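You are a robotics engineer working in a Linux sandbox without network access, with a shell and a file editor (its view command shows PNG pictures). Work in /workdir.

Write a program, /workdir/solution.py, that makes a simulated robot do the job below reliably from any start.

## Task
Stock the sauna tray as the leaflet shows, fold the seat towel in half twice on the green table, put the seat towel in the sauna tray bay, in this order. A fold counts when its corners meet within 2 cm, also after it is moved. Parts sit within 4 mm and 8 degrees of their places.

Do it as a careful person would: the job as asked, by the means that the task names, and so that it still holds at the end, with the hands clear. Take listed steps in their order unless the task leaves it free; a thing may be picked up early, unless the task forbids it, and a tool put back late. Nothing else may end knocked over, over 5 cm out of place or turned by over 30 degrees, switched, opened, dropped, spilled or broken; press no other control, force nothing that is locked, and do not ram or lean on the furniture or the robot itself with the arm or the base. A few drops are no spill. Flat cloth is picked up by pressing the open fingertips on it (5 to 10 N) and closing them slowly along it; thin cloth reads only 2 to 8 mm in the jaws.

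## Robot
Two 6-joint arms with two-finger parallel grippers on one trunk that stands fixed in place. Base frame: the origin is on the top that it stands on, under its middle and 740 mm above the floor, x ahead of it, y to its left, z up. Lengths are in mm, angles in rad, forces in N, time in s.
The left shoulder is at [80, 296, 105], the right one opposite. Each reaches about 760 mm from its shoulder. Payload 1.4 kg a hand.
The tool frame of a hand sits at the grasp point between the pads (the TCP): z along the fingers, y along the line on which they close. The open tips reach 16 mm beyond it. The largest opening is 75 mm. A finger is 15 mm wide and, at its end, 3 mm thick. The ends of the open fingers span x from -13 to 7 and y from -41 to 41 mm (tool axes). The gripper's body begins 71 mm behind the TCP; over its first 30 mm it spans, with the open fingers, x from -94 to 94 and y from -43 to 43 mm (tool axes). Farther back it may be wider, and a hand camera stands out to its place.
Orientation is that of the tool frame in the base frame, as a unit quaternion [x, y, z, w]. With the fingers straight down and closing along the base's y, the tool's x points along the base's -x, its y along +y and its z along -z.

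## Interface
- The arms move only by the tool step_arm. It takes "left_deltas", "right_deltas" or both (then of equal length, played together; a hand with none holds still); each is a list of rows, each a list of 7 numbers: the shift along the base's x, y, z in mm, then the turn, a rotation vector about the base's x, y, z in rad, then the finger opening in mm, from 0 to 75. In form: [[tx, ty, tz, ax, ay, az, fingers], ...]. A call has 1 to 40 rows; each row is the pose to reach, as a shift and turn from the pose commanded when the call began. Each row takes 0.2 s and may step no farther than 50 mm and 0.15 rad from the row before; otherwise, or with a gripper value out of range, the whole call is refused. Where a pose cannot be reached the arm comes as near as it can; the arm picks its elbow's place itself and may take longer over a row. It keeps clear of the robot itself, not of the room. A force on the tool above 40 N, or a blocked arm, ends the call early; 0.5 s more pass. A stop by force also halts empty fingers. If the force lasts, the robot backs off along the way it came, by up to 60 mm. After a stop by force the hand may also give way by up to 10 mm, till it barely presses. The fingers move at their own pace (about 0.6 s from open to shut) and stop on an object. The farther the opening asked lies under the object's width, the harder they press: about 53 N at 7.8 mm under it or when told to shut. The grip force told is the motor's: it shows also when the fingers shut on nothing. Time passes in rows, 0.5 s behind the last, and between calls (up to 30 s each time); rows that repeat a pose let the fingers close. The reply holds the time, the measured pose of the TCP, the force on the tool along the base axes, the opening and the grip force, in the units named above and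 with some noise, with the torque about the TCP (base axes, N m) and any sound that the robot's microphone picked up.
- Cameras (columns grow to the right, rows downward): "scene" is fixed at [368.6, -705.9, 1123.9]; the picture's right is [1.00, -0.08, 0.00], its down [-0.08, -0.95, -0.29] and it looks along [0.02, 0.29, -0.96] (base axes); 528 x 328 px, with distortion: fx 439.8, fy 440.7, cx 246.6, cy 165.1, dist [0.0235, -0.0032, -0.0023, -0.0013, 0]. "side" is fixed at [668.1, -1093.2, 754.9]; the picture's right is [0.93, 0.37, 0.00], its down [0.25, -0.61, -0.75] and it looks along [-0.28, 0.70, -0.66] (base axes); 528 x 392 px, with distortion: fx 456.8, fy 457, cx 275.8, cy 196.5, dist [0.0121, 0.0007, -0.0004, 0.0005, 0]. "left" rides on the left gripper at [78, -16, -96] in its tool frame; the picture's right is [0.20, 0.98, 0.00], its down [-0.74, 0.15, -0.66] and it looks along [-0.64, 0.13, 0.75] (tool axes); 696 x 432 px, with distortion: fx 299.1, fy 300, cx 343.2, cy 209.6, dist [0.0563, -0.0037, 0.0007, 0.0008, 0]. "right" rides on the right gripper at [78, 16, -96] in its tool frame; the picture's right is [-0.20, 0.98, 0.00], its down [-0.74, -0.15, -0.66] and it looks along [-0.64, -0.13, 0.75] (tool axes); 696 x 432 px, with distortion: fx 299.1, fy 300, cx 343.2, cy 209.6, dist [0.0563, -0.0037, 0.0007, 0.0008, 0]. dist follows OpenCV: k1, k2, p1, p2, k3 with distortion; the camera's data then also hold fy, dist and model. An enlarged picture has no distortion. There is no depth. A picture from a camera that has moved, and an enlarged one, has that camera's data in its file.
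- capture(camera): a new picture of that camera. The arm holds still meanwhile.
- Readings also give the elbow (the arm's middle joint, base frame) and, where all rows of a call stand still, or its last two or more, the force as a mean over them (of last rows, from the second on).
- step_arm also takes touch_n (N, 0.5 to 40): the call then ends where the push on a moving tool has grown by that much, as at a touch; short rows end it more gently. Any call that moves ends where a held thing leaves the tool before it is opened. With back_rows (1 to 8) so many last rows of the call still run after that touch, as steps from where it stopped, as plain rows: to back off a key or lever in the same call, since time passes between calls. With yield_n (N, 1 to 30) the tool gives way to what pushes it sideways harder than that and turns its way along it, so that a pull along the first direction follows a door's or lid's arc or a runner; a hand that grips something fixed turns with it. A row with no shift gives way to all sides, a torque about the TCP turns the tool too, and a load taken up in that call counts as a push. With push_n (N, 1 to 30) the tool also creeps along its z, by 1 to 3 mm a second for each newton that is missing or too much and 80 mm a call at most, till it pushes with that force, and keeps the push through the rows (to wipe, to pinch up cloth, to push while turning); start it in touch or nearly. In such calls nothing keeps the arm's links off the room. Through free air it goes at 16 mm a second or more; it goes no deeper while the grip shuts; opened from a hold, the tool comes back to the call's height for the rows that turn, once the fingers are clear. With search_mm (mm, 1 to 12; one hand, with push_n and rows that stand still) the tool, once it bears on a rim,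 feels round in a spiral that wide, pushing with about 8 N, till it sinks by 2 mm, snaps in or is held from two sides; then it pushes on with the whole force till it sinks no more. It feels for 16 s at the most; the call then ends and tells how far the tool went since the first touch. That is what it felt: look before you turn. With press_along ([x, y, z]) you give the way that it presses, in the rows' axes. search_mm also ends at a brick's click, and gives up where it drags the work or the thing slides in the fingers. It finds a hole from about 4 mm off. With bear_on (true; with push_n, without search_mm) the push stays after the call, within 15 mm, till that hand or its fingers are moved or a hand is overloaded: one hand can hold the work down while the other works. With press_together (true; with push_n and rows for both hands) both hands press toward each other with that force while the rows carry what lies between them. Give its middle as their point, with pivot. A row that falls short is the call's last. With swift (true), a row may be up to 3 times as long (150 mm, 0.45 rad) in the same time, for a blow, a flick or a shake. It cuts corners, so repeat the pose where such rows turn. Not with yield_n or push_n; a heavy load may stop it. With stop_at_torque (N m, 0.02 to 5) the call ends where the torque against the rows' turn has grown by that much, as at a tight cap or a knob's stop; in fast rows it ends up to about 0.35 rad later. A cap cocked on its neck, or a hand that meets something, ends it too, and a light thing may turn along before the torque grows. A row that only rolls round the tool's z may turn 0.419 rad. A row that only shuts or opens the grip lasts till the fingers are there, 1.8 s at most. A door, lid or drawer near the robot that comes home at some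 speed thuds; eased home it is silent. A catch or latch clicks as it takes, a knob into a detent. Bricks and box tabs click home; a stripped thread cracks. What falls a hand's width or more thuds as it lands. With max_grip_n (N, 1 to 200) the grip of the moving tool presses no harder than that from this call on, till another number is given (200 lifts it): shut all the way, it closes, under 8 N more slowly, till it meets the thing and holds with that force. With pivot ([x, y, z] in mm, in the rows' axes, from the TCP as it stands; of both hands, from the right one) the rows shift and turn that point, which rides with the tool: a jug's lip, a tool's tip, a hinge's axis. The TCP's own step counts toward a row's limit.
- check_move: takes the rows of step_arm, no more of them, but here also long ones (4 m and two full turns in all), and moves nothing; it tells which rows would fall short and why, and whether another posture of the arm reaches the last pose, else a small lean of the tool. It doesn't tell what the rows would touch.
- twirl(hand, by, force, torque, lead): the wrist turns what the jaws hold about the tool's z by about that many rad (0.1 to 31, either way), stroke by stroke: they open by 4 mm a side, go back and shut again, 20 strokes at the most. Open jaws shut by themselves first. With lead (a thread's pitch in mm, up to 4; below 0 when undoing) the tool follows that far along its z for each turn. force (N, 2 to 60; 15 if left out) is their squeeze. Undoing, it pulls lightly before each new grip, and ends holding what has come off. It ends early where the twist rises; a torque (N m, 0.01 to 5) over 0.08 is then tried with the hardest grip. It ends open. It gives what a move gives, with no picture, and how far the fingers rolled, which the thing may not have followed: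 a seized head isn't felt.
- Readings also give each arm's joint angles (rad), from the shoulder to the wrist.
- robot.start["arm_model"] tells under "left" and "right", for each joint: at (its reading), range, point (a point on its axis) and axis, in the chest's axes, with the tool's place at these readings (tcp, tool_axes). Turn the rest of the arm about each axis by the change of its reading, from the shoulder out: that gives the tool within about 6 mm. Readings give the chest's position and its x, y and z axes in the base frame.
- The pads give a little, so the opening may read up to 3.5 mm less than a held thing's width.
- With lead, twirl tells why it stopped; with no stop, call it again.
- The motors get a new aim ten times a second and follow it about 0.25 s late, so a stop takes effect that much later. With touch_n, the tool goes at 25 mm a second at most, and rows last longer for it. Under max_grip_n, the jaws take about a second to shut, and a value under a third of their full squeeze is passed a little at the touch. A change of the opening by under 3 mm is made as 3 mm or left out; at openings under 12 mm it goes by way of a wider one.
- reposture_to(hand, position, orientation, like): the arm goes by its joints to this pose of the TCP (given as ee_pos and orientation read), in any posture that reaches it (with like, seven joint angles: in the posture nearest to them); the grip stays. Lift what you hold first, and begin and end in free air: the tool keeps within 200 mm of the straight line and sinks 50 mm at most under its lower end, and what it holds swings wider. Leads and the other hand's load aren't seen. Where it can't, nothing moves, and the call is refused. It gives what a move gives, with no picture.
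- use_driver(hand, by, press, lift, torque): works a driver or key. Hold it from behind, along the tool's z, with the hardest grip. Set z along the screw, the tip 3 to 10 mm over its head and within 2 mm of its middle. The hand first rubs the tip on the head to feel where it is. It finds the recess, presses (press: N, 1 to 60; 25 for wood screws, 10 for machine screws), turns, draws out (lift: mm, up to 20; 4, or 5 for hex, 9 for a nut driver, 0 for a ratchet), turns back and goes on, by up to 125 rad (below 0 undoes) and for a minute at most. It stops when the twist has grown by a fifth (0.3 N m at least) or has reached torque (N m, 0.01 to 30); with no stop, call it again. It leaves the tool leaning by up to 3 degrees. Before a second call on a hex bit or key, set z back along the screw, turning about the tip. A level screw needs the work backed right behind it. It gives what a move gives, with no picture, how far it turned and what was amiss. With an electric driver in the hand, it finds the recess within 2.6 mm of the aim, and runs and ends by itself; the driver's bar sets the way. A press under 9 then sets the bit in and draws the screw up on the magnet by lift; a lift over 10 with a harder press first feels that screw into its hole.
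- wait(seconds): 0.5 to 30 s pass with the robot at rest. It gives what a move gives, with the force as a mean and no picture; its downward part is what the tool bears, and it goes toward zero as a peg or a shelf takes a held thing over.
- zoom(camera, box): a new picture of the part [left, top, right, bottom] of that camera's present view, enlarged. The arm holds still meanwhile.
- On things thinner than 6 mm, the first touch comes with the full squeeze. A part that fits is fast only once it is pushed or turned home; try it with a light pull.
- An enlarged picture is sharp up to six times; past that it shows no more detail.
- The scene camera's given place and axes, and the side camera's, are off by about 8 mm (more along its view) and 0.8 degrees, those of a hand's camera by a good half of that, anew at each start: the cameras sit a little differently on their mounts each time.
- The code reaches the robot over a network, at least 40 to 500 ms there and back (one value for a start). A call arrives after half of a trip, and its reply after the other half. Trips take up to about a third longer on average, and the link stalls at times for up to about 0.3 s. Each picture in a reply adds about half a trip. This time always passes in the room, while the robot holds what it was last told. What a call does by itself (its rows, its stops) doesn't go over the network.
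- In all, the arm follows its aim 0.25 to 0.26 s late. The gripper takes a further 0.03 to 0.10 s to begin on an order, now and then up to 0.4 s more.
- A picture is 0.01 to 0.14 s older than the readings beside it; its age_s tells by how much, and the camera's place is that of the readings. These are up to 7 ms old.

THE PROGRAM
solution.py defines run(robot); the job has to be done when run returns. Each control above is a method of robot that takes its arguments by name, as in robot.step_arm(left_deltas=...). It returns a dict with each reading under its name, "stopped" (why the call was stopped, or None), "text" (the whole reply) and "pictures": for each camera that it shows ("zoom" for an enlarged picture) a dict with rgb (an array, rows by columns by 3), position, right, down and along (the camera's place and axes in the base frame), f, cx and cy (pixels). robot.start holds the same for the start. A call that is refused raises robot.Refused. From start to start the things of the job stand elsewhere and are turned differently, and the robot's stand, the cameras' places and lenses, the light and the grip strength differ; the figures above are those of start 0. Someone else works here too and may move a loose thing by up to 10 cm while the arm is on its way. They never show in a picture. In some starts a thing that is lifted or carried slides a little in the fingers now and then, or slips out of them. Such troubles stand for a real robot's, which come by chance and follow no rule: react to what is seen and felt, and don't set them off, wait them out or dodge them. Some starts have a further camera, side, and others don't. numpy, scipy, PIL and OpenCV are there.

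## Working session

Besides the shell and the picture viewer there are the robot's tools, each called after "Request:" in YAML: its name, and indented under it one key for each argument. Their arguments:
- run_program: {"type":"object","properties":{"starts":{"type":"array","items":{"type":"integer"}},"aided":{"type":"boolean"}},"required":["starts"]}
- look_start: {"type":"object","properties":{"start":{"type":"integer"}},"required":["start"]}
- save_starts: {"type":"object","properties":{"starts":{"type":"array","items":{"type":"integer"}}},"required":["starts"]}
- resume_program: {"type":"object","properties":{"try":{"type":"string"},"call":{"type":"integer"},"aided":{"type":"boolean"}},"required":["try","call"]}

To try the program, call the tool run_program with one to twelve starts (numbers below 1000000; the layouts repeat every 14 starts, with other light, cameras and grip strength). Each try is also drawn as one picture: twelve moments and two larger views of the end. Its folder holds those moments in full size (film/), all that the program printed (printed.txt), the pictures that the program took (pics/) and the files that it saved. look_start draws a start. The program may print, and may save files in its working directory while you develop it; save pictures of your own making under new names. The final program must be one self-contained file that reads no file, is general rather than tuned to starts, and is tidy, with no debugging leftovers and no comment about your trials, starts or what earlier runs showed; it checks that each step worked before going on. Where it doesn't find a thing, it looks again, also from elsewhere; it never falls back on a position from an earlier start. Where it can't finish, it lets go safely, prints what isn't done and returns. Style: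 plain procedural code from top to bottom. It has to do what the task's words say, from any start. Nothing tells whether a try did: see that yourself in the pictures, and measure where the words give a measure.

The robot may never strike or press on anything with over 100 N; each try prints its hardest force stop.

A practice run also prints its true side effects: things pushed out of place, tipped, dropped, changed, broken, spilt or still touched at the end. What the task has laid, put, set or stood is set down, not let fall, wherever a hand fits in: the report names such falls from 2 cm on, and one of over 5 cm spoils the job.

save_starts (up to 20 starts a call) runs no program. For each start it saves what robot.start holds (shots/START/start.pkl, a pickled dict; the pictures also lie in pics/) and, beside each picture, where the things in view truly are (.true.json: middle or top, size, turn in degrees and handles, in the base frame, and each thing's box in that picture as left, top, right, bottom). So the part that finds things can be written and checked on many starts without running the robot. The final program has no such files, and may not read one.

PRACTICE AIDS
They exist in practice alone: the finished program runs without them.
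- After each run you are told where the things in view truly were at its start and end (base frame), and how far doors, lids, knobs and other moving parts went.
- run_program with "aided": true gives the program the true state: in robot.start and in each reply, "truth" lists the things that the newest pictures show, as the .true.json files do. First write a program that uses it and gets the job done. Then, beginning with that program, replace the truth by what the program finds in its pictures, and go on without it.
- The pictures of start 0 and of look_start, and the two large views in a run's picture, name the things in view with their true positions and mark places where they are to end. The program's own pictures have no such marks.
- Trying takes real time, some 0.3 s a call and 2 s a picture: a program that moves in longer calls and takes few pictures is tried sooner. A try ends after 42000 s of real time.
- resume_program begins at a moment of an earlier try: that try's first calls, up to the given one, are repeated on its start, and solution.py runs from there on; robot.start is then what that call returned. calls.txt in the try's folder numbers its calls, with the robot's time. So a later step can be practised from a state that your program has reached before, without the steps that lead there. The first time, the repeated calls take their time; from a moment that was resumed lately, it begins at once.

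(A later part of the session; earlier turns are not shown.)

```bash
cd /workdir; cat dev/src/50_planning.py dev/src/60_survey.py
```

```text
# ---------------------------------------------------------------- keeping clear

def solid(pose, size, radius=0.0):
    """A box with rounded upright edges that stands on the pose."""
    return SimpleNamespace(inverse=inv(pose @ shift(0, 0, size[2] / 2)).astype(np.float32),
                           half=np.float32(size) / 2, radius=np.float32(radius))


def part_solid(name, pose):
    part = PARTS[name]
    return solid(pose, part.size, part.size[0] / 2 if part.round else 2)


def solids_but(job, *names):
    """The room, the tray, the towel and the parts, without the named ones."""
    things = {name: part_solid(name, pose) for name, pose in job.poses.items()}
    things.update(job.fixtures, tray=solid(job.tray, TRAY_SIZE), towel=job.towel)
    return [thing for name, thing in things.items() if thing and name not in names]


def distance(balls, solids):
    """How far each set of spheres stays from the solids."""
    centres = balls[..., :3].reshape(-1, 3).astype(np.float32)
    nearest = np.full(len(centres), 200, np.float32)
    for thing in solids:
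        x, y, z = abs(thing.inverse[:3, :3] @ centres.T + thing.inverse[:3, 3:]) - thing.half[:, None]
        x, y = x + thing.radius, y + thing.radius
        flat = np.sqrt(np.maximum(x, 0) ** 2 + np.maximum(y, 0) ** 2) + np.minimum(np.maximum(x, y), 0) - thing.radius
        outside = np.sqrt(np.maximum(flat, 0) ** 2 + np.maximum(z, 0) ** 2)
        nearest = np.minimum(nearest, outside + np.minimum(np.maximum(flat, z), 0))
    return (nearest.reshape(balls.shape[:-1]) - balls[..., 3]).min(-1)


def apart(balls, others):
    """How far each set of spheres stays from another."""
    a, b = balls[..., :3], others[..., :3]
    squares = (a ** 2).sum(-1)[..., None] + (b ** 2).sum(-1)[..., None, :] - 2 * a @ np.swapaxes(b, -1, -2)
    return (np.sqrt(np.maximum(squares, 0)) - balls[..., 3:] - others[..., None, :, 3]).min((-1, -2))


def clearance(job, hand, q, opening, solids, load=None):
    """How far the arm and its load (spheres in the tool's frame) stay from everything, in each posture."""
    upper, fore, wrist, tool = true_links(job, hand, np.nan_to_num(q))
    fingers = moved(tool, np.vstack(hand_spheres(hand, opening) + ([] if load is None else [load])))
    arm = np.concatenate([moved(fore, LINK_SPHERES[1]), moved(wrist, LINK_SPHERES[2])], -2)
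    base = moved(upper, LINK_SPHERES[0])
    whole = np.concatenate([fingers, arm, base], -2)
    other = np.vstack(body_now(job, "left" if hand == "right" else "right")[4:])[::2]
    return np.min([distance(whole[..., :-len(LINK_SPHERES[0]), :], solids), 2 * distance(base, solids), (whole[..., 2] - whole[..., 3]).min(-1) + 6,
                   apart(fingers, base[..., LINK_SPHERES[0][:, 2] < 180, :]) - 8, apart(fingers, moved(shift(*arm_foot(hand)), FOOT_SPHERES)),
                   apart(whole[..., ::3, :], other) - 15, 400 * joint_room(q)], 0)


def route(job, hand, start, goal, opening, solids, load=None):
    """A joint path that bends round whatever stands between two postures."""
    share = np.linspace(0, 1, 25)
    eased = (1 - np.cos(np.pi * share)) / 2
    line = start + eased[:, None] * (goal - start)
    bends = np.stack([np.sin(np.pi * share), np.sin(2 * np.pi * share), np.sin(3 * np.pi * share)], 1)
    ends = clearance(job, hand, line[[0, -1]], opening, solids, load)
    if ends[1] < -3:
        raise Trouble(f"no room for the {hand} arm at its goal")
    wanted = np.minimum(np.minimum(ends[0] + 120 * share, ends[1] + 120 * (1 - share)), 28)
    rng, best = np.random.default_rng(0), np.zeros((3, 6))
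    for attempt, spread in enumerate([0, 0.06, 0.12, 0.08, 0.04, 0.03] + [0.3, 0.15, 0.08, 0.04] * 5):
        weights = best * rng.uniform(0.7, 1, (50 if spread else 1, 1, 1))
        weights += spread * rng.normal(size=weights.shape) * [[1], [0.5], [0.3]]
        weights[0] = best
        paths = line + bends @ weights
        room = clearance(job, hand, paths, opening, solids, load)
        lack = np.maximum(wanted - room, 0)
        i = ((lack ** 2).sum(1) + 300 * (weights ** 2).sum((1, 2))).argmin()
        best = weights[i]
        if (attempt == 0 and lack[i].max() < 3) or (attempt % 4 == 1 and attempt > 1 and (room[i] > np.minimum(wanted - 4, 16)).all()):
            return paths[i]
    if (room[i] > np.minimum(wanted - 4, 6)).all():
        return paths[i]
    raise Trouble(f"no free way for the {hand} arm")


def travel(job, hand, goal, opening=None, load=None):
    """Take the arm to a posture; an opening is made on the way."""
    wide = max(gap(job, hand), opening or 0)
    path = route(job, hand, joints_now(job, hand), goal, wide, solids_but(job), load)
    follow(job, {hand: path}, 33, None if opening is None else {hand: opening})


def viewpoints(job, hand, point, near, far):
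    """Postures, in no order, in which the hand is well clear and its camera sees a point past the fingers."""
    low, high = [-0.7, -0.6, -1.1, near, -0.3, -0.5], [0.7, 1.0, 1.1, far, 0.3, -0.2]
    yaw, tilt, roll, reach, column, row = np.random.default_rng(1).uniform(low, high, (2500, 6)).T
    tools = tool_at(np.zeros((len(yaw), 3)), heading(point - arm_foot(hand)) + yaw, tilt, roll)
    sight_line = reach[:, None] * unit(np.c_[column, row, np.ones(len(row))])
    tools[:, :3, 3] = point - apply(tools @ mount(job, hand), sight_line[:, None])[:, 0]
    q = joints_for(job, hand, tools)
    q = q[(joint_room(q) > 0.1) & (q[:, 1] > -0.6) & (tools[:, 2, 3] > 140)]
    room = clearance(job, hand, q, 75, solids_but(job))
    q = q[room > np.clip(room.max(initial=0) - 8, 10, 35)]
    if not len(q):
        raise Trouble(f"the {hand} camera can't get a view")
    return q


def nearest(postures, q):
    return postures[abs(postures - q).max(1).argmin()]


# ---------------------------------------------------------------- finding things

PARKED = {"right": np.array([-2.3, -0.2, 1.4, 1.0, 1.57, 0.0])}
HEADINGS = np.arange(24) * np.pi / 12


def level(pose):
    """The pose set upright on the table."""
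    return shift(pose[0, 3], pose[1, 3], 0) @ turn(2, heading(pose[:3, 0]))


def middle_of(thing, pose):
    return apply(pose, np.array([[0, 0, thing.size[2] / 2]]))[..., 0, :]


def around(thing, pose, margin):
    """The corners of a box that encloses the thing with a margin."""
    return apply(pose, grid([-1, 1], [-1, 1], [-1, 1]) * (thing.size / 2 + margin) + [0, 0, thing.size[2] / 2])


def resting_doubt(thing, pose, sideways, yaw):
    return doubt_about(pose, shift(*middle_of(thing, pose)), (sideways, sideways, 0.8), (0.006, 0.006, yaw))


def distinct(thing, poses, scores, spacing, count):
    """The best few of the poses that differ from one another by the spacing or more."""
    poses, chosen = poses[np.argsort(-scores)], []
    while len(poses) and len(chosen) < count:
        chosen.append(poses[0])
        poses = poses[norm(around(thing, poses, 0) - around(thing, poses[0], 0), axis=2).max(1) > spacing]
    return chosen


def merit(found):
    return found.colour + found.share


def hide_parts(job, view, behind=None):
    """Mask the known parts, or only those that stand nearer to the camera than the given pose."""
    covered = SimpleNamespace(**vars(view))
    covered.hidden = view.hidden.copy()
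    for name, pose in job.poses.items():
        if behind is None or norm((pose - view.pose)[:2, 3]) < norm((behind - view.pose)[:2, 3]) - 1:
            for piece in PARTS[name].pieces:
                hide(covered, apply(pose, piece))
    return covered


def find_tray(job):
    """The tray's pose as the scene camera sees it."""
    view = look(job, "scene")
    centre = unproject(view, cv2.minMaxLoc(cv2.GaussianBlur(likeness(view, "tray"), (0, 0), 20))[3], 0)
    x, y, yaw = grid(np.arange(-75, 76, 15), np.arange(-75, 76, 15), HEADINGS).T
    poses = shift(centre[0] + x, centre[1] + y, 0) @ turn(2, yaw)
    pose = poses[colour_scores(view, TRAY, poses, 3).argmax()]
    view = hide_parts(job, look(job, "scene", around(TRAY, pose, 40)))
    found = locate(view, TRAY, pose, doubt_about(pose, view.pose, 6, 0.012) + resting_doubt(TRAY, pose, 12, 0.08))
    if found.share < 0.55:
        raise Trouble("the tray is not to be seen")
    return found.pose


def note_room(job, view):
    """Add what the view shows of the table's top and of the wall at its edge."""
    green = cv2.morphologyEx(np.uint8((likeness(view, "table") > 0.6) & (view.hidden == 0)), cv2.MORPH_OPEN, np.ones((7, 7)))
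    wall = cv2.morphologyEx(np.uint8(likeness(view, "wall") > 0.7) & np.uint8(view.colour[..., 0] > 0.68), cv2.MORPH_OPEN, np.ones((3, 3)))
    pixels = np.argwhere(green - cv2.erode(green, None))[:, ::-1]
    points = unproject(view, pixels, 0)[:, :2]
    close = (norm(points, axis=1) < 1300) & (norm(points - view.pose[:2, 3], axis=1) < 2.5 * view.pose[2, 3])
    walled = cv2.dilate(wall, np.ones((15, 15)))[pixels[:, 1], pixels[:, 0]] > 0
    job.table = cv2.convexHull(np.vstack([job.table, points[close]]).astype(np.float32))[:, 0]
    job.wall_foot = np.vstack([job.wall_foot, points[close & walled & (norm(points, axis=1) < 850)]])
    if len(job.wall_foot) > 30:
        foot = np.unique(np.round(job.wall_foot / 5), axis=0) * 5
        a, b = foot[np.random.default_rng(0).integers(len(foot), size=(2, 200))]
        across = unit(b - a + 0.1)[:, ::-1] * [1, -1]
        near = abs(foot @ across.T - (a * across).sum(1)) < 10
        dx, dy, x, y = cv2.fitLine(np.float32(foot[near[:, near.sum(0).argmax()]]), cv2.DIST_L2, 0, 0.01, 0.01)[:, 0]
        along = np.array([dx, dy]) * np.sign(dx * y - dy * x)
        job.fixtures["wall"] = solid(shift(x, y, -100) @ turn(2, heading(along)) @ shift(0, 200, 0), (4000, 400, 2000))


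def on_table(job, points):
    """How far inside the table's known top the points lie."""
    outward = unit(np.roll(job.table, -1, 0) - job.table)[:, ::-1] * [1, -1]
    return ((job.table * outward).sum(1) - points[..., :2] @ outward.T).min(-1)


def find_leaflet(job, view):
    x, y, yaw = grid(np.arange(-200, 1100, 30), np.arange(-900, 900, 30), HEADINGS).T
    poses = shift(x, y, 0) @ turn(2, yaw) @ turn(0, LEAFLET_LEAN)
    white = sample(cv2.blur(likeness(view, "paper"), (25, 25)), project(view, middle_of(LEAFLET, poses))[:, None])[:, 0]
    facing = (unit(poses[:, :2, 3] - job.tray[:2, 3]) * unit(poses[:, :2, 1])).sum(1)
    poses = poses[(white > 0.3) & (on_table(job, poses[:, :2, 3]) > 0) & (facing > 0.3)]
    found = max((locate(view, LEAFLET, pose, resting_doubt(LEAFLET, pose, 15, 0.1))
                 for pose in distinct(LEAFLET, poses, colour_scores(view, LEAFLET, poses, 2), 60, 4)), key=merit, default=None)
    if not found or found.colour < 0.3:
        raise Trouble("the leaflet is not to be seen")
    job.leaflet = found.pose
    job.fixtures["leaflet"] = solid(found.pose @ shift(0, 40, -30), LEAFLET.size + [0, 80, 30])


def stances(part):
    """The ways in which a part can stand or lie with its middle over the origin."""
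    lying = [turn(0, np.pi / 2) @ turn(2, k * np.pi / 2) for k in range(1 if part.round else 4 // len(part.turns))]
    poses = [turn(2, HEADINGS[:24 // len(part.turns)])]
    for T in lying:
        poses.append(shift(0, 0, abs(T[2, :3]) @ part.size / 2) @ turn(2, HEADINGS) @ T @ shift(0, 0, -part.size[2] / 2))
    return np.vstack(poses)


def candidates(job, view, name, places):
    """Likely poses of a part at some of these places, and their scores."""
    part = PARTS[name]
    in_tray = apply(inv(job.tray), places)
    inside = (abs(in_tray[:, :2]) < np.array(TRAY_SIZE[:2]) / 2).all(1)
    in_bay = (abs(in_tray[:, :2] - BAY_MIDDLE) < np.array(BAY_SIZE) / 2).all(1)
    places = np.c_[places[:, :2], np.where(in_bay, TRAY_FLOOR, inside * TRAY_SIZE[2])]
    others = [part_solid(other, pose) for other, pose in job.poses.items() if other != name] + list(job.fixtures.values())
    places = places[distance(np.c_[places + [0, 0, 9], np.zeros(len(places))][:, None], others) > 8]
    alike = np.max([likeness(view, list(COLOURS)[int(i)]) for i in set(part.skin[:, 7])], 0) * (1 - view.hidden)
    poses = (shift(*places.T)[:, None] @ stances(part)).reshape(-1, 4, 4)
    poses = poses[sample(cv2.blur(alike, (3, 3)), project(view, middle_of(part, poses))[:, None])[:, 0] > 0.4]
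    poses = poses[np.argsort(-colour_scores(view, part, poses, 8))[:1200]]
    return poses, colour_scores(view, part, poses) + 0.05 * (poses[:, 2, 2] > 0.5)


def places_round(point, reach, step):
    offsets = np.arange(-reach, reach + 1, step)
    return grid(point[0] + offsets, point[1] + offsets, [0])


def find_near(job, view, name, point, reach):
    """The best sighting of a part within reach of a point, or None."""
    part = PARTS[name]
    poses, scores = candidates(job, view, name, places_round(point, reach, 4 if reach < 30 else 8))
    sightings = [locate(view, part, pose, resting_doubt(part, pose, 3, 0.12)) for pose in distinct(part, poses, scores, 12, 4)]
    return max(sightings, key=merit, default=None)


def find_parts(job, camera):
    """Look all over the table for the parts whose places are not known, with each likely place enlarged."""
    places = places_round((400, -200), 650, 8)
    places = places[(on_table(job, places) > 0) & (norm(places - arm_foot("right"), axis=1) < 720)]
    whole = hide_parts(job, look(job, camera))
    places = places[norm(places - whole.pose[:3, 3], axis=1) < 2.2 * whole.pose[2, 3]]
    pixels = project(whole, places + [0, 0, 20])
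    busy = sample(likeness(whole, "table") + whole.hidden, pixels[:, None], 1)[:, 0] < 0.3
    busy &= distance(np.c_[places + [0, 0, 20], np.zeros(len(places))][:, None], list(job.fixtures.values())) > 0
    tile_size = whole.size / (4.5 if camera == "scene" else 2)
    tiles, views = np.floor(pixels / tile_size), []
    for tile in np.unique(tiles[busy], axis=0):
        if (tiles[busy] == tile).all(1).sum() > 3:
            view = look(job, camera, unproject(whole, (tile + grid([-0.3, 1.3], [-0.3, 1.3])) * tile_size, 20))
            hide(view, around(LEAFLET, job.leaflet, 5))
            views.append((view, places[(tiles == tile).all(1)]))
    for name in reversed(PARTS):
        if name in job.poses or not views:
            continue
        part, best = PARTS[name], None
        poses, scores = map(np.concatenate, zip(*[candidates(job, view, name, spots) for view, spots in views]))
        for pose in distinct(part, poses, scores, 1.2 * part.size[2], 7):
            close = hide_parts(job, look(job, camera, around(part, pose, 30)), pose)
            found = find_near(job, close, name, middle_of(part, pose), 16)
            if found and (best is None or merit(found) > merit(best)):
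                best = found
            if best and merit(best) > 1.18:
                break
        if best and merit(best) > 1.0:
            job.poses[name] = best.pose


def towel_mask(job, view):
    """The pixels of the towel: the patch of beige and blue on the table that has the most blue in it."""
    view = hide_parts(job, view)
    hide(view, around(TRAY, job.tray, 3))
    hide(view, around(LEAFLET, job.leaflet, 12))
    red, blue, light = cv2.split(view.colour)
    ground = unproject(view, np.dstack(np.meshgrid(*map(np.arange, view.size)))[::4, ::4], 0)
    inside = cv2.resize(np.float32(on_table(job, ground)), view.hidden.shape[::-1]) > 0
    cloth = (red + blue > 0.17 - 0.15 * np.minimum(light, 0)) & (light > -0.85) & inside & (view.hidden == 0)
    size = 2 * int(1.5 * view.scale) + 3
    count, labels = cv2.connectedComponents(cv2.morphologyEx(np.uint8(cloth), cv2.MORPH_OPEN, np.ones((size, size))))
    stripes = np.bincount(labels.ravel(), (np.clip(blue - red - 0.1, 0, 0.3) * (labels > 0)).ravel(), count)
    if stripes.max() < 30 * view.scale ** 2:
        raise Trouble("the towel is not to be seen")
    outlines = cv2.findContours(np.uint8(labels == stripes.argmax()), cv2.RETR_EXTERNAL, cv2.CHAIN_APPROX_NONE)[0]
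    return cv2.fillPoly(np.zeros_like(view.hidden), outlines, 1)


def see_towel(job, camera):
    """An enlarged view of the towel, and its pixels in it."""
    view = look(job, camera)
    points = unproject(view, np.argwhere(towel_mask(job, view))[:, ::-1], 0)
    view = look(job, camera, grid(*zip(points.min(0) - [70, 70, 0], points.max(0) + [70, 70, 0])))
    return view, towel_mask(job, view)


def note_towel(job):
    """Note the heap of the towel as a thing to keep clear of."""
    view, mask = see_towel(job, "scene")
    points = unproject(view, np.argwhere(mask)[:, ::-1], 20)
    (x, y), size, degrees = cv2.minAreaRect(np.float32(points[:, :2]))
    job.towel = solid(shift(x, y, 0) @ turn(2, np.radians(degrees)), (size[0] - 15, size[1] - 15, 50), min(size) / 2 - 8)


def fit_arm(job, hand, sightings, tray_spread):
    """Fit the arm's errors, and the tray's place within its spread, to the hand camera's sightings of the tray."""
    q, seen, weights = (np.array(column) for column in zip(*sightings))
    arm, spread = job.arms[hand], np.r_[ERROR_SPREAD, tray_spread]

    def misfit(x):
        arm.errors, (dx, dy, yaw) = np.split(x * spread, [15])
        tray = job.tray @ shift(dx, dy, 0) @ turn(2, yaw)
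        off = (weights @ to_vector(inv(tray) @ true_links(job, hand, q)[3] @ mount(job, hand) @ seen)[..., None])[..., 0]
        return np.r_[(off / (1 + (off ** 2).sum(1, keepdims=True) / 20) ** 0.25).ravel(), x]

    result = least_squares(misfit, np.zeros(18))
    good = norm(misfit(result.x)[:-18].reshape(-1, 6), axis=1) < 4.5
    dx, dy, yaw = result.x[15:] * tray_spread
    return job.tray @ shift(dx, dy, 0) @ turn(2, yaw), good.sum()


def calibrate(job, hand, near, far, tray_spread):
    """Learn where the hand truly is by looking at the tray from many sides. Gives the tray's pose that fits best."""
    postures = viewpoints(job, hand, apply(job.tray, np.array([[0, -50, 30]]))[0], near, far)
    chosen = [nearest(postures, joints_now(job, hand))]
    while len(chosen) < 9:
        chosen.append(postures[norm(postures[:, None] - chosen, axis=2).min(1).argmax()])
    sightings, tray, good = [], job.tray, 0
    while chosen:
        travel(job, hand, chosen.pop(norm(chosen - joints_now(job, hand), axis=1).argmin()), 75)
        view = hide_parts(job, look(job, hand, around(TRAY, tray, 60)))
        found = locate(view, TRAY, tray, doubt_about(tray, view.pose, *((12, 0.055) if good < 4 else (6, 0.015))))
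        if found.share > 0.55:
            doubt = 4 * inv(found.information + 1e-6 * np.eye(6)) + doubt_about(tray, view.pose, 0.7, 0.002)
            sightings.append((joints_now(job, hand), inv(view.pose) @ found.pose, inv(np.linalg.cholesky(doubt))))
            tray, good = fit_arm(job, hand, sightings, np.array(tray_spread))
    if good < 6:
        raise Trouble(f"the {hand} camera's views of the tray do not agree")
    return tray


def shift_world(job, change):
    """Correct all that the scene camera has found by the same small move."""
    job.tray, job.leaflet, job.scene_pose = change @ [job.tray, job.leaflet, job.scene_pose]
    job.poses = {name: change @ pose for name, pose in job.poses.items()}
    job.table, job.wall_foot = (points @ change[:2, :2].T + change[:2, 3] for points in (job.table, job.wall_foot))
    for name, thing in dict(job.fixtures, towel=job.towel).items():
        if name != "trunk":
            thing.inverse = np.float32(thing.inverse @ inv(change))


def survey(job):
    """Find tray, room and parts with the scene camera; the tray then serves to correct that camera's pose."""
    seen = find_tray(job)
    job.tray = level(seen)
    job.scene_pose = job.tray @ inv(seen) @ job.scene_pose
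    job.table, job.wall_foot = np.zeros((0, 2)), np.zeros((0, 2))
    view = look(job, "scene")
    note_room(job, view)
    find_leaflet(job, view)
    find_parts(job, "scene")
    note_towel(job)


def begin(robot):
    job = SimpleNamespace(robot=robot, reading=robot.start, arms={}, cameras={}, poses={}, fixtures={},
                          stocked=[], towel=None, rng=np.random.default_rng(0))
    for camera in ("scene", *SIDE):
        job.cameras[camera] = make_view(robot.capture(camera=camera)["pictures"][camera])
    job.scene_pose = job.cameras["scene"].pose
    for hand in SIDE:
        given = inv(links(hand, joints_now(job, hand))[3]) @ job.cameras[hand].pose
        job.arms[hand] = SimpleNamespace(errors=np.zeros(15), mount=given, opening=75.0)
    job.fixtures["trunk"] = solid(np.eye(4), (110, 110, 2000), 55)
    return job


def rise(job, hand):
    """Lift the hand straight out of the things on the table, tipping it forward to reach that high."""
    tool = tool_now(job, hand)
    outward = turn(2, heading(tool[:3, 3] - arm_foot(hand)))
    lifted = outward @ turn(1, -0.9) @ inv(outward) @ tool
    lifted[:3, 3] = tool[:3, 3] + [0, 0, 150]
    follow(job, {hand: straight(job, hand, lifted)})
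```

```bash
cd /workdir; cat dev/src/70_grasps.py dev/src/80_stocking.py dev/src/99_run.py
```

```text
# ---------------------------------------------------------------- choosing grasps

PICK_PLAY, RELEASE_PLAY = 16, 12


def grasps_of(name):
    """The ways to take a part: tool poses in its frame, the widths between the pads, and how much each is worth."""
    part = PARTS[name]
    top = part.size[2] - (32 if part.round else 8)
    sides = np.arange(1 if part.round else 4 // len(part.turns)) * np.pi / 2
    side, tilt, height, offset = grid(sides, np.radians(np.arange(-180, 180, 6)), np.arange(top, 10, -8), [-1, 0, 1]).T
    across = abs(np.sin(side)) > 0.5
    width, face = np.where(across, *part.size[:2]), np.where(across, *part.size[1::-1])
    wide = (face > 38) & (not part.round)
    tools = turn(2, side) @ shift(offset * np.where(wide, face / 2 - 11, 20.5 - face / 2), 0, height) @ turn(1, -tilt) @ DOWN
    body = moved(tools, np.vstack(hand_spheres("right", 0)[4:]))
    fits = (distance(body, [part_solid(name, np.eye(4))]) > 10) & ((offset == 0) | wide | (offset * np.sin(tilt) < -0.6))
    worth = -2.0 * across - 1.5 * abs(offset) - 0.02 * abs(height - 0.7 * part.size[2])
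    return SimpleNamespace(tool=tools[fits], width=width[fits], worth=worth[fits])


def some(grasps, chosen):
    return SimpleNamespace(**{key: values[chosen] for key, values in vars(grasps).items()})


def pocket_pose(job, name):
    return job.tray @ shift(*PARTS[name].pocket, TRAY_FLOOR)


def backed_off(tool, length):
    return tool @ shift(0, 0, -np.asarray(length))


def rate_grasps(job, name, grasps, poses, play_room, solids):
    """For each pose of the part and each grasp, the best tool pose and a score for the room that it has.

    The hand has to come along its fingers, open by play_room, and rise or sink with the part.
    """
    tools = poses[:, None, None] @ turn(2, PARTS[name].turns)[:, None] @ grasps.tool
    q = joints_for(job, "right", tools)
    scores = np.full(tools.shape[:3], -np.inf)
    at = np.nonzero((joint_room(q) > 0.06) & (q[..., 1] > -0.8) & (abs(q[..., 4] - np.pi / 2) < 1.25) & (tools[..., 2, 2] < 0.15))
    room = np.full(len(at[0]), 16.0)
    for back, up in ((0, 0), (0, 38), (55, 0), (28, 0), (0, 19)):
        for width in set(grasps.width):
            i = np.nonzero((room > 0) & (grasps.width[at[2]] == width))[0]
            if len(i):
                way = joints_for(job, "right", shift(0, 0, up) @ backed_off(tools[at][i], back))
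                room[i] = np.minimum(room[i], clearance(job, "right", way, min(width + play_room * (up == 0), 75), solids))
    scores[at] = np.where(room > 3, room - 3 * abs(q[at][:, 4] - np.pi / 2) - 0.7 * abs(q[at][:, 5]), -np.inf)
    best = scores.argmax(1)[:, None]
    return np.take_along_axis(tools, best[..., None, None], 1)[:, 0], np.take_along_axis(scores, best, 1)[:, 0]


def rate_picks(job, name, grasps, *ignored):
    tools, scores = rate_grasps(job, name, grasps, job.poses[name][None], PICK_PLAY, solids_but(job, name, *ignored))
    lever = norm((tools[0, :, :3, 3] - middle_of(PARTS[name], job.poses[name]))[:, :2], axis=1)
    return tools[0], scores[0] - 0.05 * lever


def rate_insertions(job, name, grasps, *ignored):
    """Like rate_grasps, for the pocket; the hand camera has to see the part's foot."""
    tools, scores = rate_grasps(job, name, grasps, pocket_pose(job, name)[None], RELEASE_PLAY, solids_but(job, name, *ignored))
    foot = inv(grasps.tool @ mount(job, "right"))[:, :3, 3]
    slope = foot[:, 1] / np.maximum(foot[:, 2], 1)
    tilt = np.arccos(np.clip(-grasps.tool[:, 2, 2], -1, 1))
    return tools[0], np.where((slope > -0.55) & (slope < -0.1), scores[0] - 2 * tilt, -np.inf)


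def both(a, b):
    """The score of two things that both have to go well."""
    return 0.8 * np.minimum(a, b) + 0.2 * np.maximum(a, b)


def best_few(scores, count):
    return np.argsort(-scores)[:min(count, np.isfinite(scores).sum())]


def flattened(name, pose):
    """The nearest pose in which the part rests squarely on the table."""
    part = PARTS[name]
    axis = abs(pose[2, :3]).argmax()
    up = np.eye(3)[axis] * np.sign(pose[2, axis]) if axis == 2 or not part.round else unit(pose[2, :3] * [1, 1, 0])
    rest = to_pose(np.r_[0, 0, 0, Rotation.align_vectors([0, 0, 1], pose[:3, :3] @ up)[0].as_rotvec()]) @ pose
    rest[:3, 3] += [*middle_of(part, pose)[:2], part.size[axis] / 2] - middle_of(part, rest)
    return rest


def free_spots(job, name, stance, shunned):
    """Some poses on the open table, well away from the shunned solids, where the part can be set down."""
    part = PARTS[name]
    places = places_round(arm_foot("right"), 520, 15)
    places = places[(on_table(job, places) > 50) & (abs(norm(places[:, :2] - arm_foot("right")[:2], axis=1) - 330) < 190)]
    stance = shift(*middle_of(part, stance) * [-1, -1, 0]) @ stance
    poses = shift(*job.rng.choice(places, 2500).T) @ turn(2, job.rng.uniform(0, 2 * np.pi, 2500)) @ stance
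    skin = moved(poses, np.c_[part.skin[::9, :3], np.zeros(len(part.skin[::9]))])
    return poses[(distance(skin, solids_but(job, name)) > 25) & (distance(skin, shunned) > 110)][:400]


def rate_relays(job, name, grasps, takers, onward, spots):
    """For each of the takers, where best to set the part down for a grasp that has a good onward score."""
    tools, scores = np.zeros_like(grasps.tool), np.full(len(onward), -np.inf)
    seconds, solids = best_few(onward, 12), solids_but(job, name)
    if len(seconds) and len(takers) and len(spots):
        again = both(rate_grasps(job, name, some(grasps, seconds), spots, PICK_PLAY, solids)[1], onward[seconds]).max(1)
        kept = np.argsort(-again)[:6000 // len(takers)]
        sets, set_scores = rate_grasps(job, name, some(grasps, takers), spots[kept], PICK_PLAY, solids)
        total = both(set_scores + grasps.worth[takers], again[kept, None]) - 1
        tools[takers], scores[takers] = sets[total.argmax(0), np.arange(len(takers))], total.max(0)
    return tools, scores


def plan_move(job, name, shunned=(), held=None):
    """The grasp and tool poses that take a part to its pocket, or else to a spot where it can be taken better.

    With solids to shun, the part is only to be moved out of their way. With held, the grasp is already made.
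    """
    grasps = grasps_of(name)
    if held is None:
        pose = job.poses[name]
        picks, pick_scores = rate_picks(job, name, grasps)
    else:
        pose = tool_now(job, "right") @ held
        grasps.tool[0], grasps.width[0], grasps.worth[0] = inv(held), round(gap(job, "right")) + 2, 0
        picks, pick_scores = pose @ grasps.tool, np.where(np.arange(len(grasps.tool)), -np.inf, 10)
    places, direct = rate_insertions(job, name, grasps)
    direct, takers = direct + grasps.worth, best_few(pick_scores + grasps.worth, 40)
    options = [] if shunned else [(places, direct, True)]
    for stage in range(4):
        if options and max(both(pick_scores, scores).max() for _, scores, _ in options) > min(6, direct.max() - 2) - 2 * stage:
            break
        upright = free_spots(job, name, np.eye(4), shunned)
        if stage % 2 == 0 or pose[2, 2] > 0.9:
            options.append((*rate_relays(job, name, grasps, takers, direct, upright), False))
        else:
            lying = flattened(name, pose)
            tools = lying @ grasps.tool
            from_above = np.nonzero((tools[:, 2, 2] < -0.6) & (tools[:, 2, 3] > 19) & (grasps.tool[:, 2, 2] < 0.1))[0]
            standing = rate_relays(job, name, grasps, job.rng.permutation(from_above)[:80], direct, upright)[1]
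            options.append((*rate_relays(job, name, grasps, takers, standing, free_spots(job, name, lying, shunned)), False))
    places, scores, pocket = max(options, key=lambda option: both(pick_scores, option[1]).max())
    i = both(pick_scores, scores).argmax()
    return SimpleNamespace(name=name, score=both(pick_scores, scores)[i], grasp=grasps.tool[i], width=grasps.width[i],
                           pick=picks[i], rest=places[i] @ inv(grasps.tool[i]), pocket=pocket)


def plan_step(job, name):
    """The next move towards stocking a part: its own, or that of a neighbour that leaves the arm no room."""
    grasps = grasps_of(name)
    loose = [other for other in job.poses if other != name and other not in job.stocked]
    for rate, least in ((rate_insertions, 0), (rate_picks, 2)):
        now = rate(job, name, grasps)[1].max()
        if now < least:
            freed = np.array([rate(job, name, grasps, other)[1].max() for other in loose])
            for i in best_few(freed, 3):
                if freed[i] > now + 3:
                    aside = plan_move(job, loose[i], [part_solid(other, job.poses[other]) for other in (name, loose[i])])
                    if aside.score > now:
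                        return aside
    plan = plan_move(job, name)
    if not np.isfinite(plan.score):
        raise Trouble(f"the hand has no way to take the {name}")
    return plan


# ---------------------------------------------------------------- stocking the tray

GRIP_FORCE = 30


def share_in_sight(view, thing, pose):
    return in_sight(view, project(view, apply(pose, thing.skin[:, :3]))).mean()


def sight(job, view, name, sideways=4, yaw=0.1):
    """A loose part's pose in a view, or None if it is not where it was."""
    part, pose = PARTS[name], job.poses[name]
    found = locate(hide_parts(job, view, pose), part, pose, resting_doubt(part, pose, sideways, yaw) + doubt_about(pose, view.pose, 1, 0.003))
    return found.pose if merit(found) > 0.8 else None


def park(job, hand):
    travel(job, hand, PARKED[hand])


def face(job, hand, point, near, far):
    """Take a hand's camera to a nearby view of the point, as much from above as can be."""
    outward = (point - arm_foot(hand)) * [1, 1, 0]
    postures = viewpoints(job, hand, point + unit(outward) * max(220 - norm(outward), 0), near, far)
    slant = true_links(job, hand, postures)[3][:, 2, 2]
    effort = abs(postures - joints_now(job, hand)).sum(1) + abs(postures[:, 4:] - [np.pi / 2, 0]).sum(1) + 3 * slant
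    travel(job, hand, postures[effort.argmin()])


def search(job, name):
    """Look for the parts whose places are not known; for the named one also with the hand's camera."""
    park(job, "right")
    find_parts(job, "scene")
    for bearing, reach in ((0, 280), (-0.7, 300), (0.7, 300), (-0.5, 480), (0.2, 480)):
        if name not in job.poses:
            face(job, "right", arm_foot("right") * [1, 1, 0] + reach * turn(2, bearing)[:3, 0], 280, 380)
            find_parts(job, "right")
    if name not in job.poses:
        raise Trouble(f"the {name} is not to be seen")


def look_over(job, name):
    """Check the loose parts from above the named one, and look anew for those that are not in their places."""
    for _ in range(3):
        if name not in job.poses:
            search(job, name)
        face(job, "right", middle_of(PARTS[name], job.poses[name]), 230, 300)
        view, known = look(job, "right"), len(job.poses)
        for other, pose in list(job.poses.items()):
            close = norm(pose[:3, 3] - view.pose[:3, 3]) < 1.8 * view.pose[2, 3]
            if other not in job.stocked and close and share_in_sight(hide_parts(job, view, pose), PARTS[other], pose) > 0.7:
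                found = sight(job, view, other)
                if found is None:
                    del job.poses[other]
                elif other == name:
                    job.poses[name] = found
        if len(job.poses) < len(PARTS):
            find_parts(job, "right")
        if len(job.poses) >= known and name in job.poses:
            return
        search(job, name)


def holds(job, width):
    return width - 6 < gap(job, "right") < width + 3


def see_held(job, view, name, held, slides=(0, 6, 12, 18, 24)):
    """The held part's pose in the tool's frame; it may have slid down by about one of these lengths, or turned."""
    part, tool, fits = PARTS[name], tool_now(job, "right"), []
    view.scale = view.lens[0, 0] / 130
    for slide in slides:
        pose = tool @ shift(*-slide * tool[2, :3] * [1, 0, 1]) @ held
        pose, _, share = fit_edges(view, part, pose, pose, doubt_about(pose, tool, (1.5, 1.2, 1.5), (0.006, 0.008, 0.008)), 6)
        colour = colour_scores(view, part, pose[None])[0]
        fits.append((share + 0.5 * colour - 0.04 * (slide > 0), share, colour, pose))
    _, share, colour, pose = max(fits, key=lambda fit: fit[0])
    if share < 0.6 or colour < 0.25:
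        found = locate(view, part, tool @ held, doubt_about(tool @ held, tool, (8, 1.2, 8), (0.012, 0.25, 0.012)))
        pose = found.pose if merit(found) > share + colour + 0.1 else pose
    return inv(tool) @ pose


def lower(job, hand, *goals):
    """Go gently through these poses till the hand meets something. Tells whether it did."""
    return play(job, paced({hand: straight(job, hand, *goals)}, 3.5), touch_n=7) is not None


def take(job, plan):
    """Grasp a part and lift it. Gives its pose in the tool's frame."""
    name, opening = plan.name, min(plan.width + PICK_PLAY, 75)
    grasp, job.poses[name] = plan.grasp, plan.pick @ inv(plan.grasp)
    travel(job, "right", joints_for(job, "right", backed_off(plan.pick, 55)), opening)
    pose = sight(job, look(job, "right"), name)
    if pose is None or norm(around(PARTS[name], pose, 0) - around(PARTS[name], job.poses[name], 0), axis=1).max() > 14:
        del job.poses[name]
        raise Trouble(f"the {name} is no longer where it was")
    job.poses[name] = pose
    follow(job, {"right": straight(job, "right", backed_off(pose @ grasp, 40))}, 15)
    follow(job, {"right": straight(job, "right", pose @ grasp)}, 10)
    settle(job, "right", pose @ grasp, 1.5, 2)
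    set_fingers(job, "right", [0] * 3, max_grip_n=GRIP_FORCE)
    del job.poses[name]
    if not holds(job, plan.width):
        let_go(job, opening)
        raise Trouble(f"the fingers missed the {name}")
    held = inv(tool_now(job, "right")) @ pose
    held = shift(0, -middle_of(PARTS[name], held)[1], 0) @ held
    follow(job, {"right": straight(job, "right", shift(0, 0, 38) @ tool_now(job, "right"))}, 12)
    return see_held(job, look(job, "right"), name, held)


def let_go(job, opening):
    """Open the fingers and draw them back."""
    set_fingers(job, "right", [min(opening, 75)] * 2)
    follow(job, {"right": straight(job, "right", backed_off(tool_now(job, "right"), 55))}, 12)


def carry(job, name, held, goal, width):
    """Bring the held part to a pose. Gives its pose in the tool's frame, seen anew, and the view of it."""
    part = PARTS[name]
    points = apply(held, np.vstack([part.skin[::7, :3], part.pieces[0][::19]]))
    travel(job, "right", joints_for(job, "right", goal @ inv(held)), load=np.c_[points, np.full(len(points), 2)])
    if not holds(job, width):
        raise Trouble(f"the {name} slipped out of the fingers")
    view = look(job, "right")
    return see_held(job, view, name, held), view


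def set_down(job, plan, held):
    """Put the held part on the table."""
    held, _ = carry(job, plan.name, held, shift(0, 0, 38) @ plan.rest, plan.width)
    lower(job, "right", *shift(0, 0, [25, -8]) @ plan.rest @ inv(held))
    job.poses[plan.name] = flattened(plan.name, tool_now(job, "right") @ held)
    let_go(job, plan.width + PICK_PLAY)


def move_tray(job, tray):
    job.tray, change = level(tray), level(tray) @ inv(job.tray)
    job.poses.update({name: change @ job.poses[name] for name in job.stocked})


def see_tray(job, view, name=None, pose=None):
    """The tray's pose in a close view that the named part, at this pose, may partly cover."""
    view = hide_parts(job, view)
    for piece in PARTS[name].pieces if name else []:
        hide(view, apply(pose, piece))
    doubt = doubt_about(job.tray, view.pose, 1.5, 0.005) + resting_doubt(TRAY, job.tray, 1.5, 0.008)
    tray, _, share = fit_edges(view, TRAY, job.tray, job.tray, doubt, 5)
    if share < 0.45:
        raise Trouble("the tray is no longer where it was")
    return tray


def tipping_in(job, name, held, seated):
    """Tool poses that dip the part into its pocket by one corner, draw it against the wall, right it and press it home.

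    Of the possible corners it takes the one that leaves the arm the most room.
    """
    part, depth, ways = PARTS[name], TRAY_SIZE[2] - TRAY_FLOOR, []
    for side in grid([-1, 1], [-1, 1], [0]):
        corner = side * part.size / 2 * (0.707 if part.round else 1)
        lean = np.cross([0, 0, 1], side * np.minimum(3.5 / part.size, 0.15))
        stages = [(1, 5, -6), (1, 5, 5), (1, -3, 7), (0, -2, 11), (0, 0, 16), (0, 0, depth + 5)]
        poses = [to_pose([*corner - inset * side + [0, 0, depth - sunk], *share * lean]) for share, inset, sunk in stages]
        ways.append(seated @ poses @ shift(*-corner) @ inv(held))
    room = clearance(job, "right", joints_for(job, "right", np.array(ways)[:, :4]), gap(job, "right"), solids_but(job, name))
    return ways[np.minimum(room, 20).mean(1).argmax()]


def insert(job, plan, held):
    """Line the held part up over its pocket by sight and lower it; where it meets the rim, feel for the way in."""
    name, seat, depth = plan.name, inv(job.tray) @ plan.rest, TRAY_SIZE[2] - TRAY_FLOOR
    held, view = carry(job, name, held, job.tray @ shift(0, 0, 38) @ seat, plan.width)
    for attempt in range(4):
        for height in (8, 4) if attempt == 0 else (3,):
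            tray = see_tray(job, view, name, tool_now(job, "right") @ held)
            if lower(job, "right", tray @ shift(0, 0, depth + height) @ seat @ inv(held)):
                break
            view = look(job, "right")
            held = see_held(job, view, name, held, (0,))
        else:
            tray = see_tray(job, view, name, tool_now(job, "right") @ held)
            move_tray(job, tray)
            if lower(job, "right", *tray @ shift(0, 0, [depth + 1, -6]) @ seat @ inv(held)) and attempt:
                if (inv(tray @ seat) @ tool_now(job, "right") @ held)[2, 3] > depth / 2:
                    set_fingers(job, "right", [0] * 3, push_n=6, search_mm=4, press_along=(-tray[:3, 2]).tolist())
        height = (inv(tray @ seat) @ tool_now(job, "right") @ held)[2, 3]
        if height < depth / 2:
            job.poses[name] = job.tray @ seat
            job.stocked.append(name)
            let_go(job, plan.width + RELEASE_PLAY)
            return
        if height > depth - 4:
            held = inv(tool_now(job, "right")) @ shift(0, 0, depth - height) @ tool_now(job, "right") @ held
        follow(job, {"right": straight(job, "right", tray @ shift(0, 0, depth + 9) @ seat @ inv(held))}, 8)
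        view = look(job, "right")
        held = see_held(job, view, name, held, (0,))
    raise Trouble(f"the {name} does not go into its pocket")


def stock(job, name):
    for _ in range(6):
        look_over(job, name)
        plan = plan_step(job, name)
        held = take(job, plan)
        (insert if plan.pocket else set_down)(job, plan, held)
        if name in job.stocked:
            return


# ---------------------------------------------------------------- the job

def prepare(job):
    """Clear the scene camera's view, find everything, and learn the right arm's errors."""
    if tool_now(job, "right")[1, 3] > -450:
        rise(job, "right")
    follow(job, {"right": np.array([joints_now(job, "right"), PARKED["right"]])})
    survey(job)
    shift_world(job, calibrate(job, "right", 280, 420, (15, 15, 0.015)) @ inv(job.tray))


def run(robot):
    job = begin(robot)
    prepare(job)
    for name in PARTS:
        stock(job, name)
```

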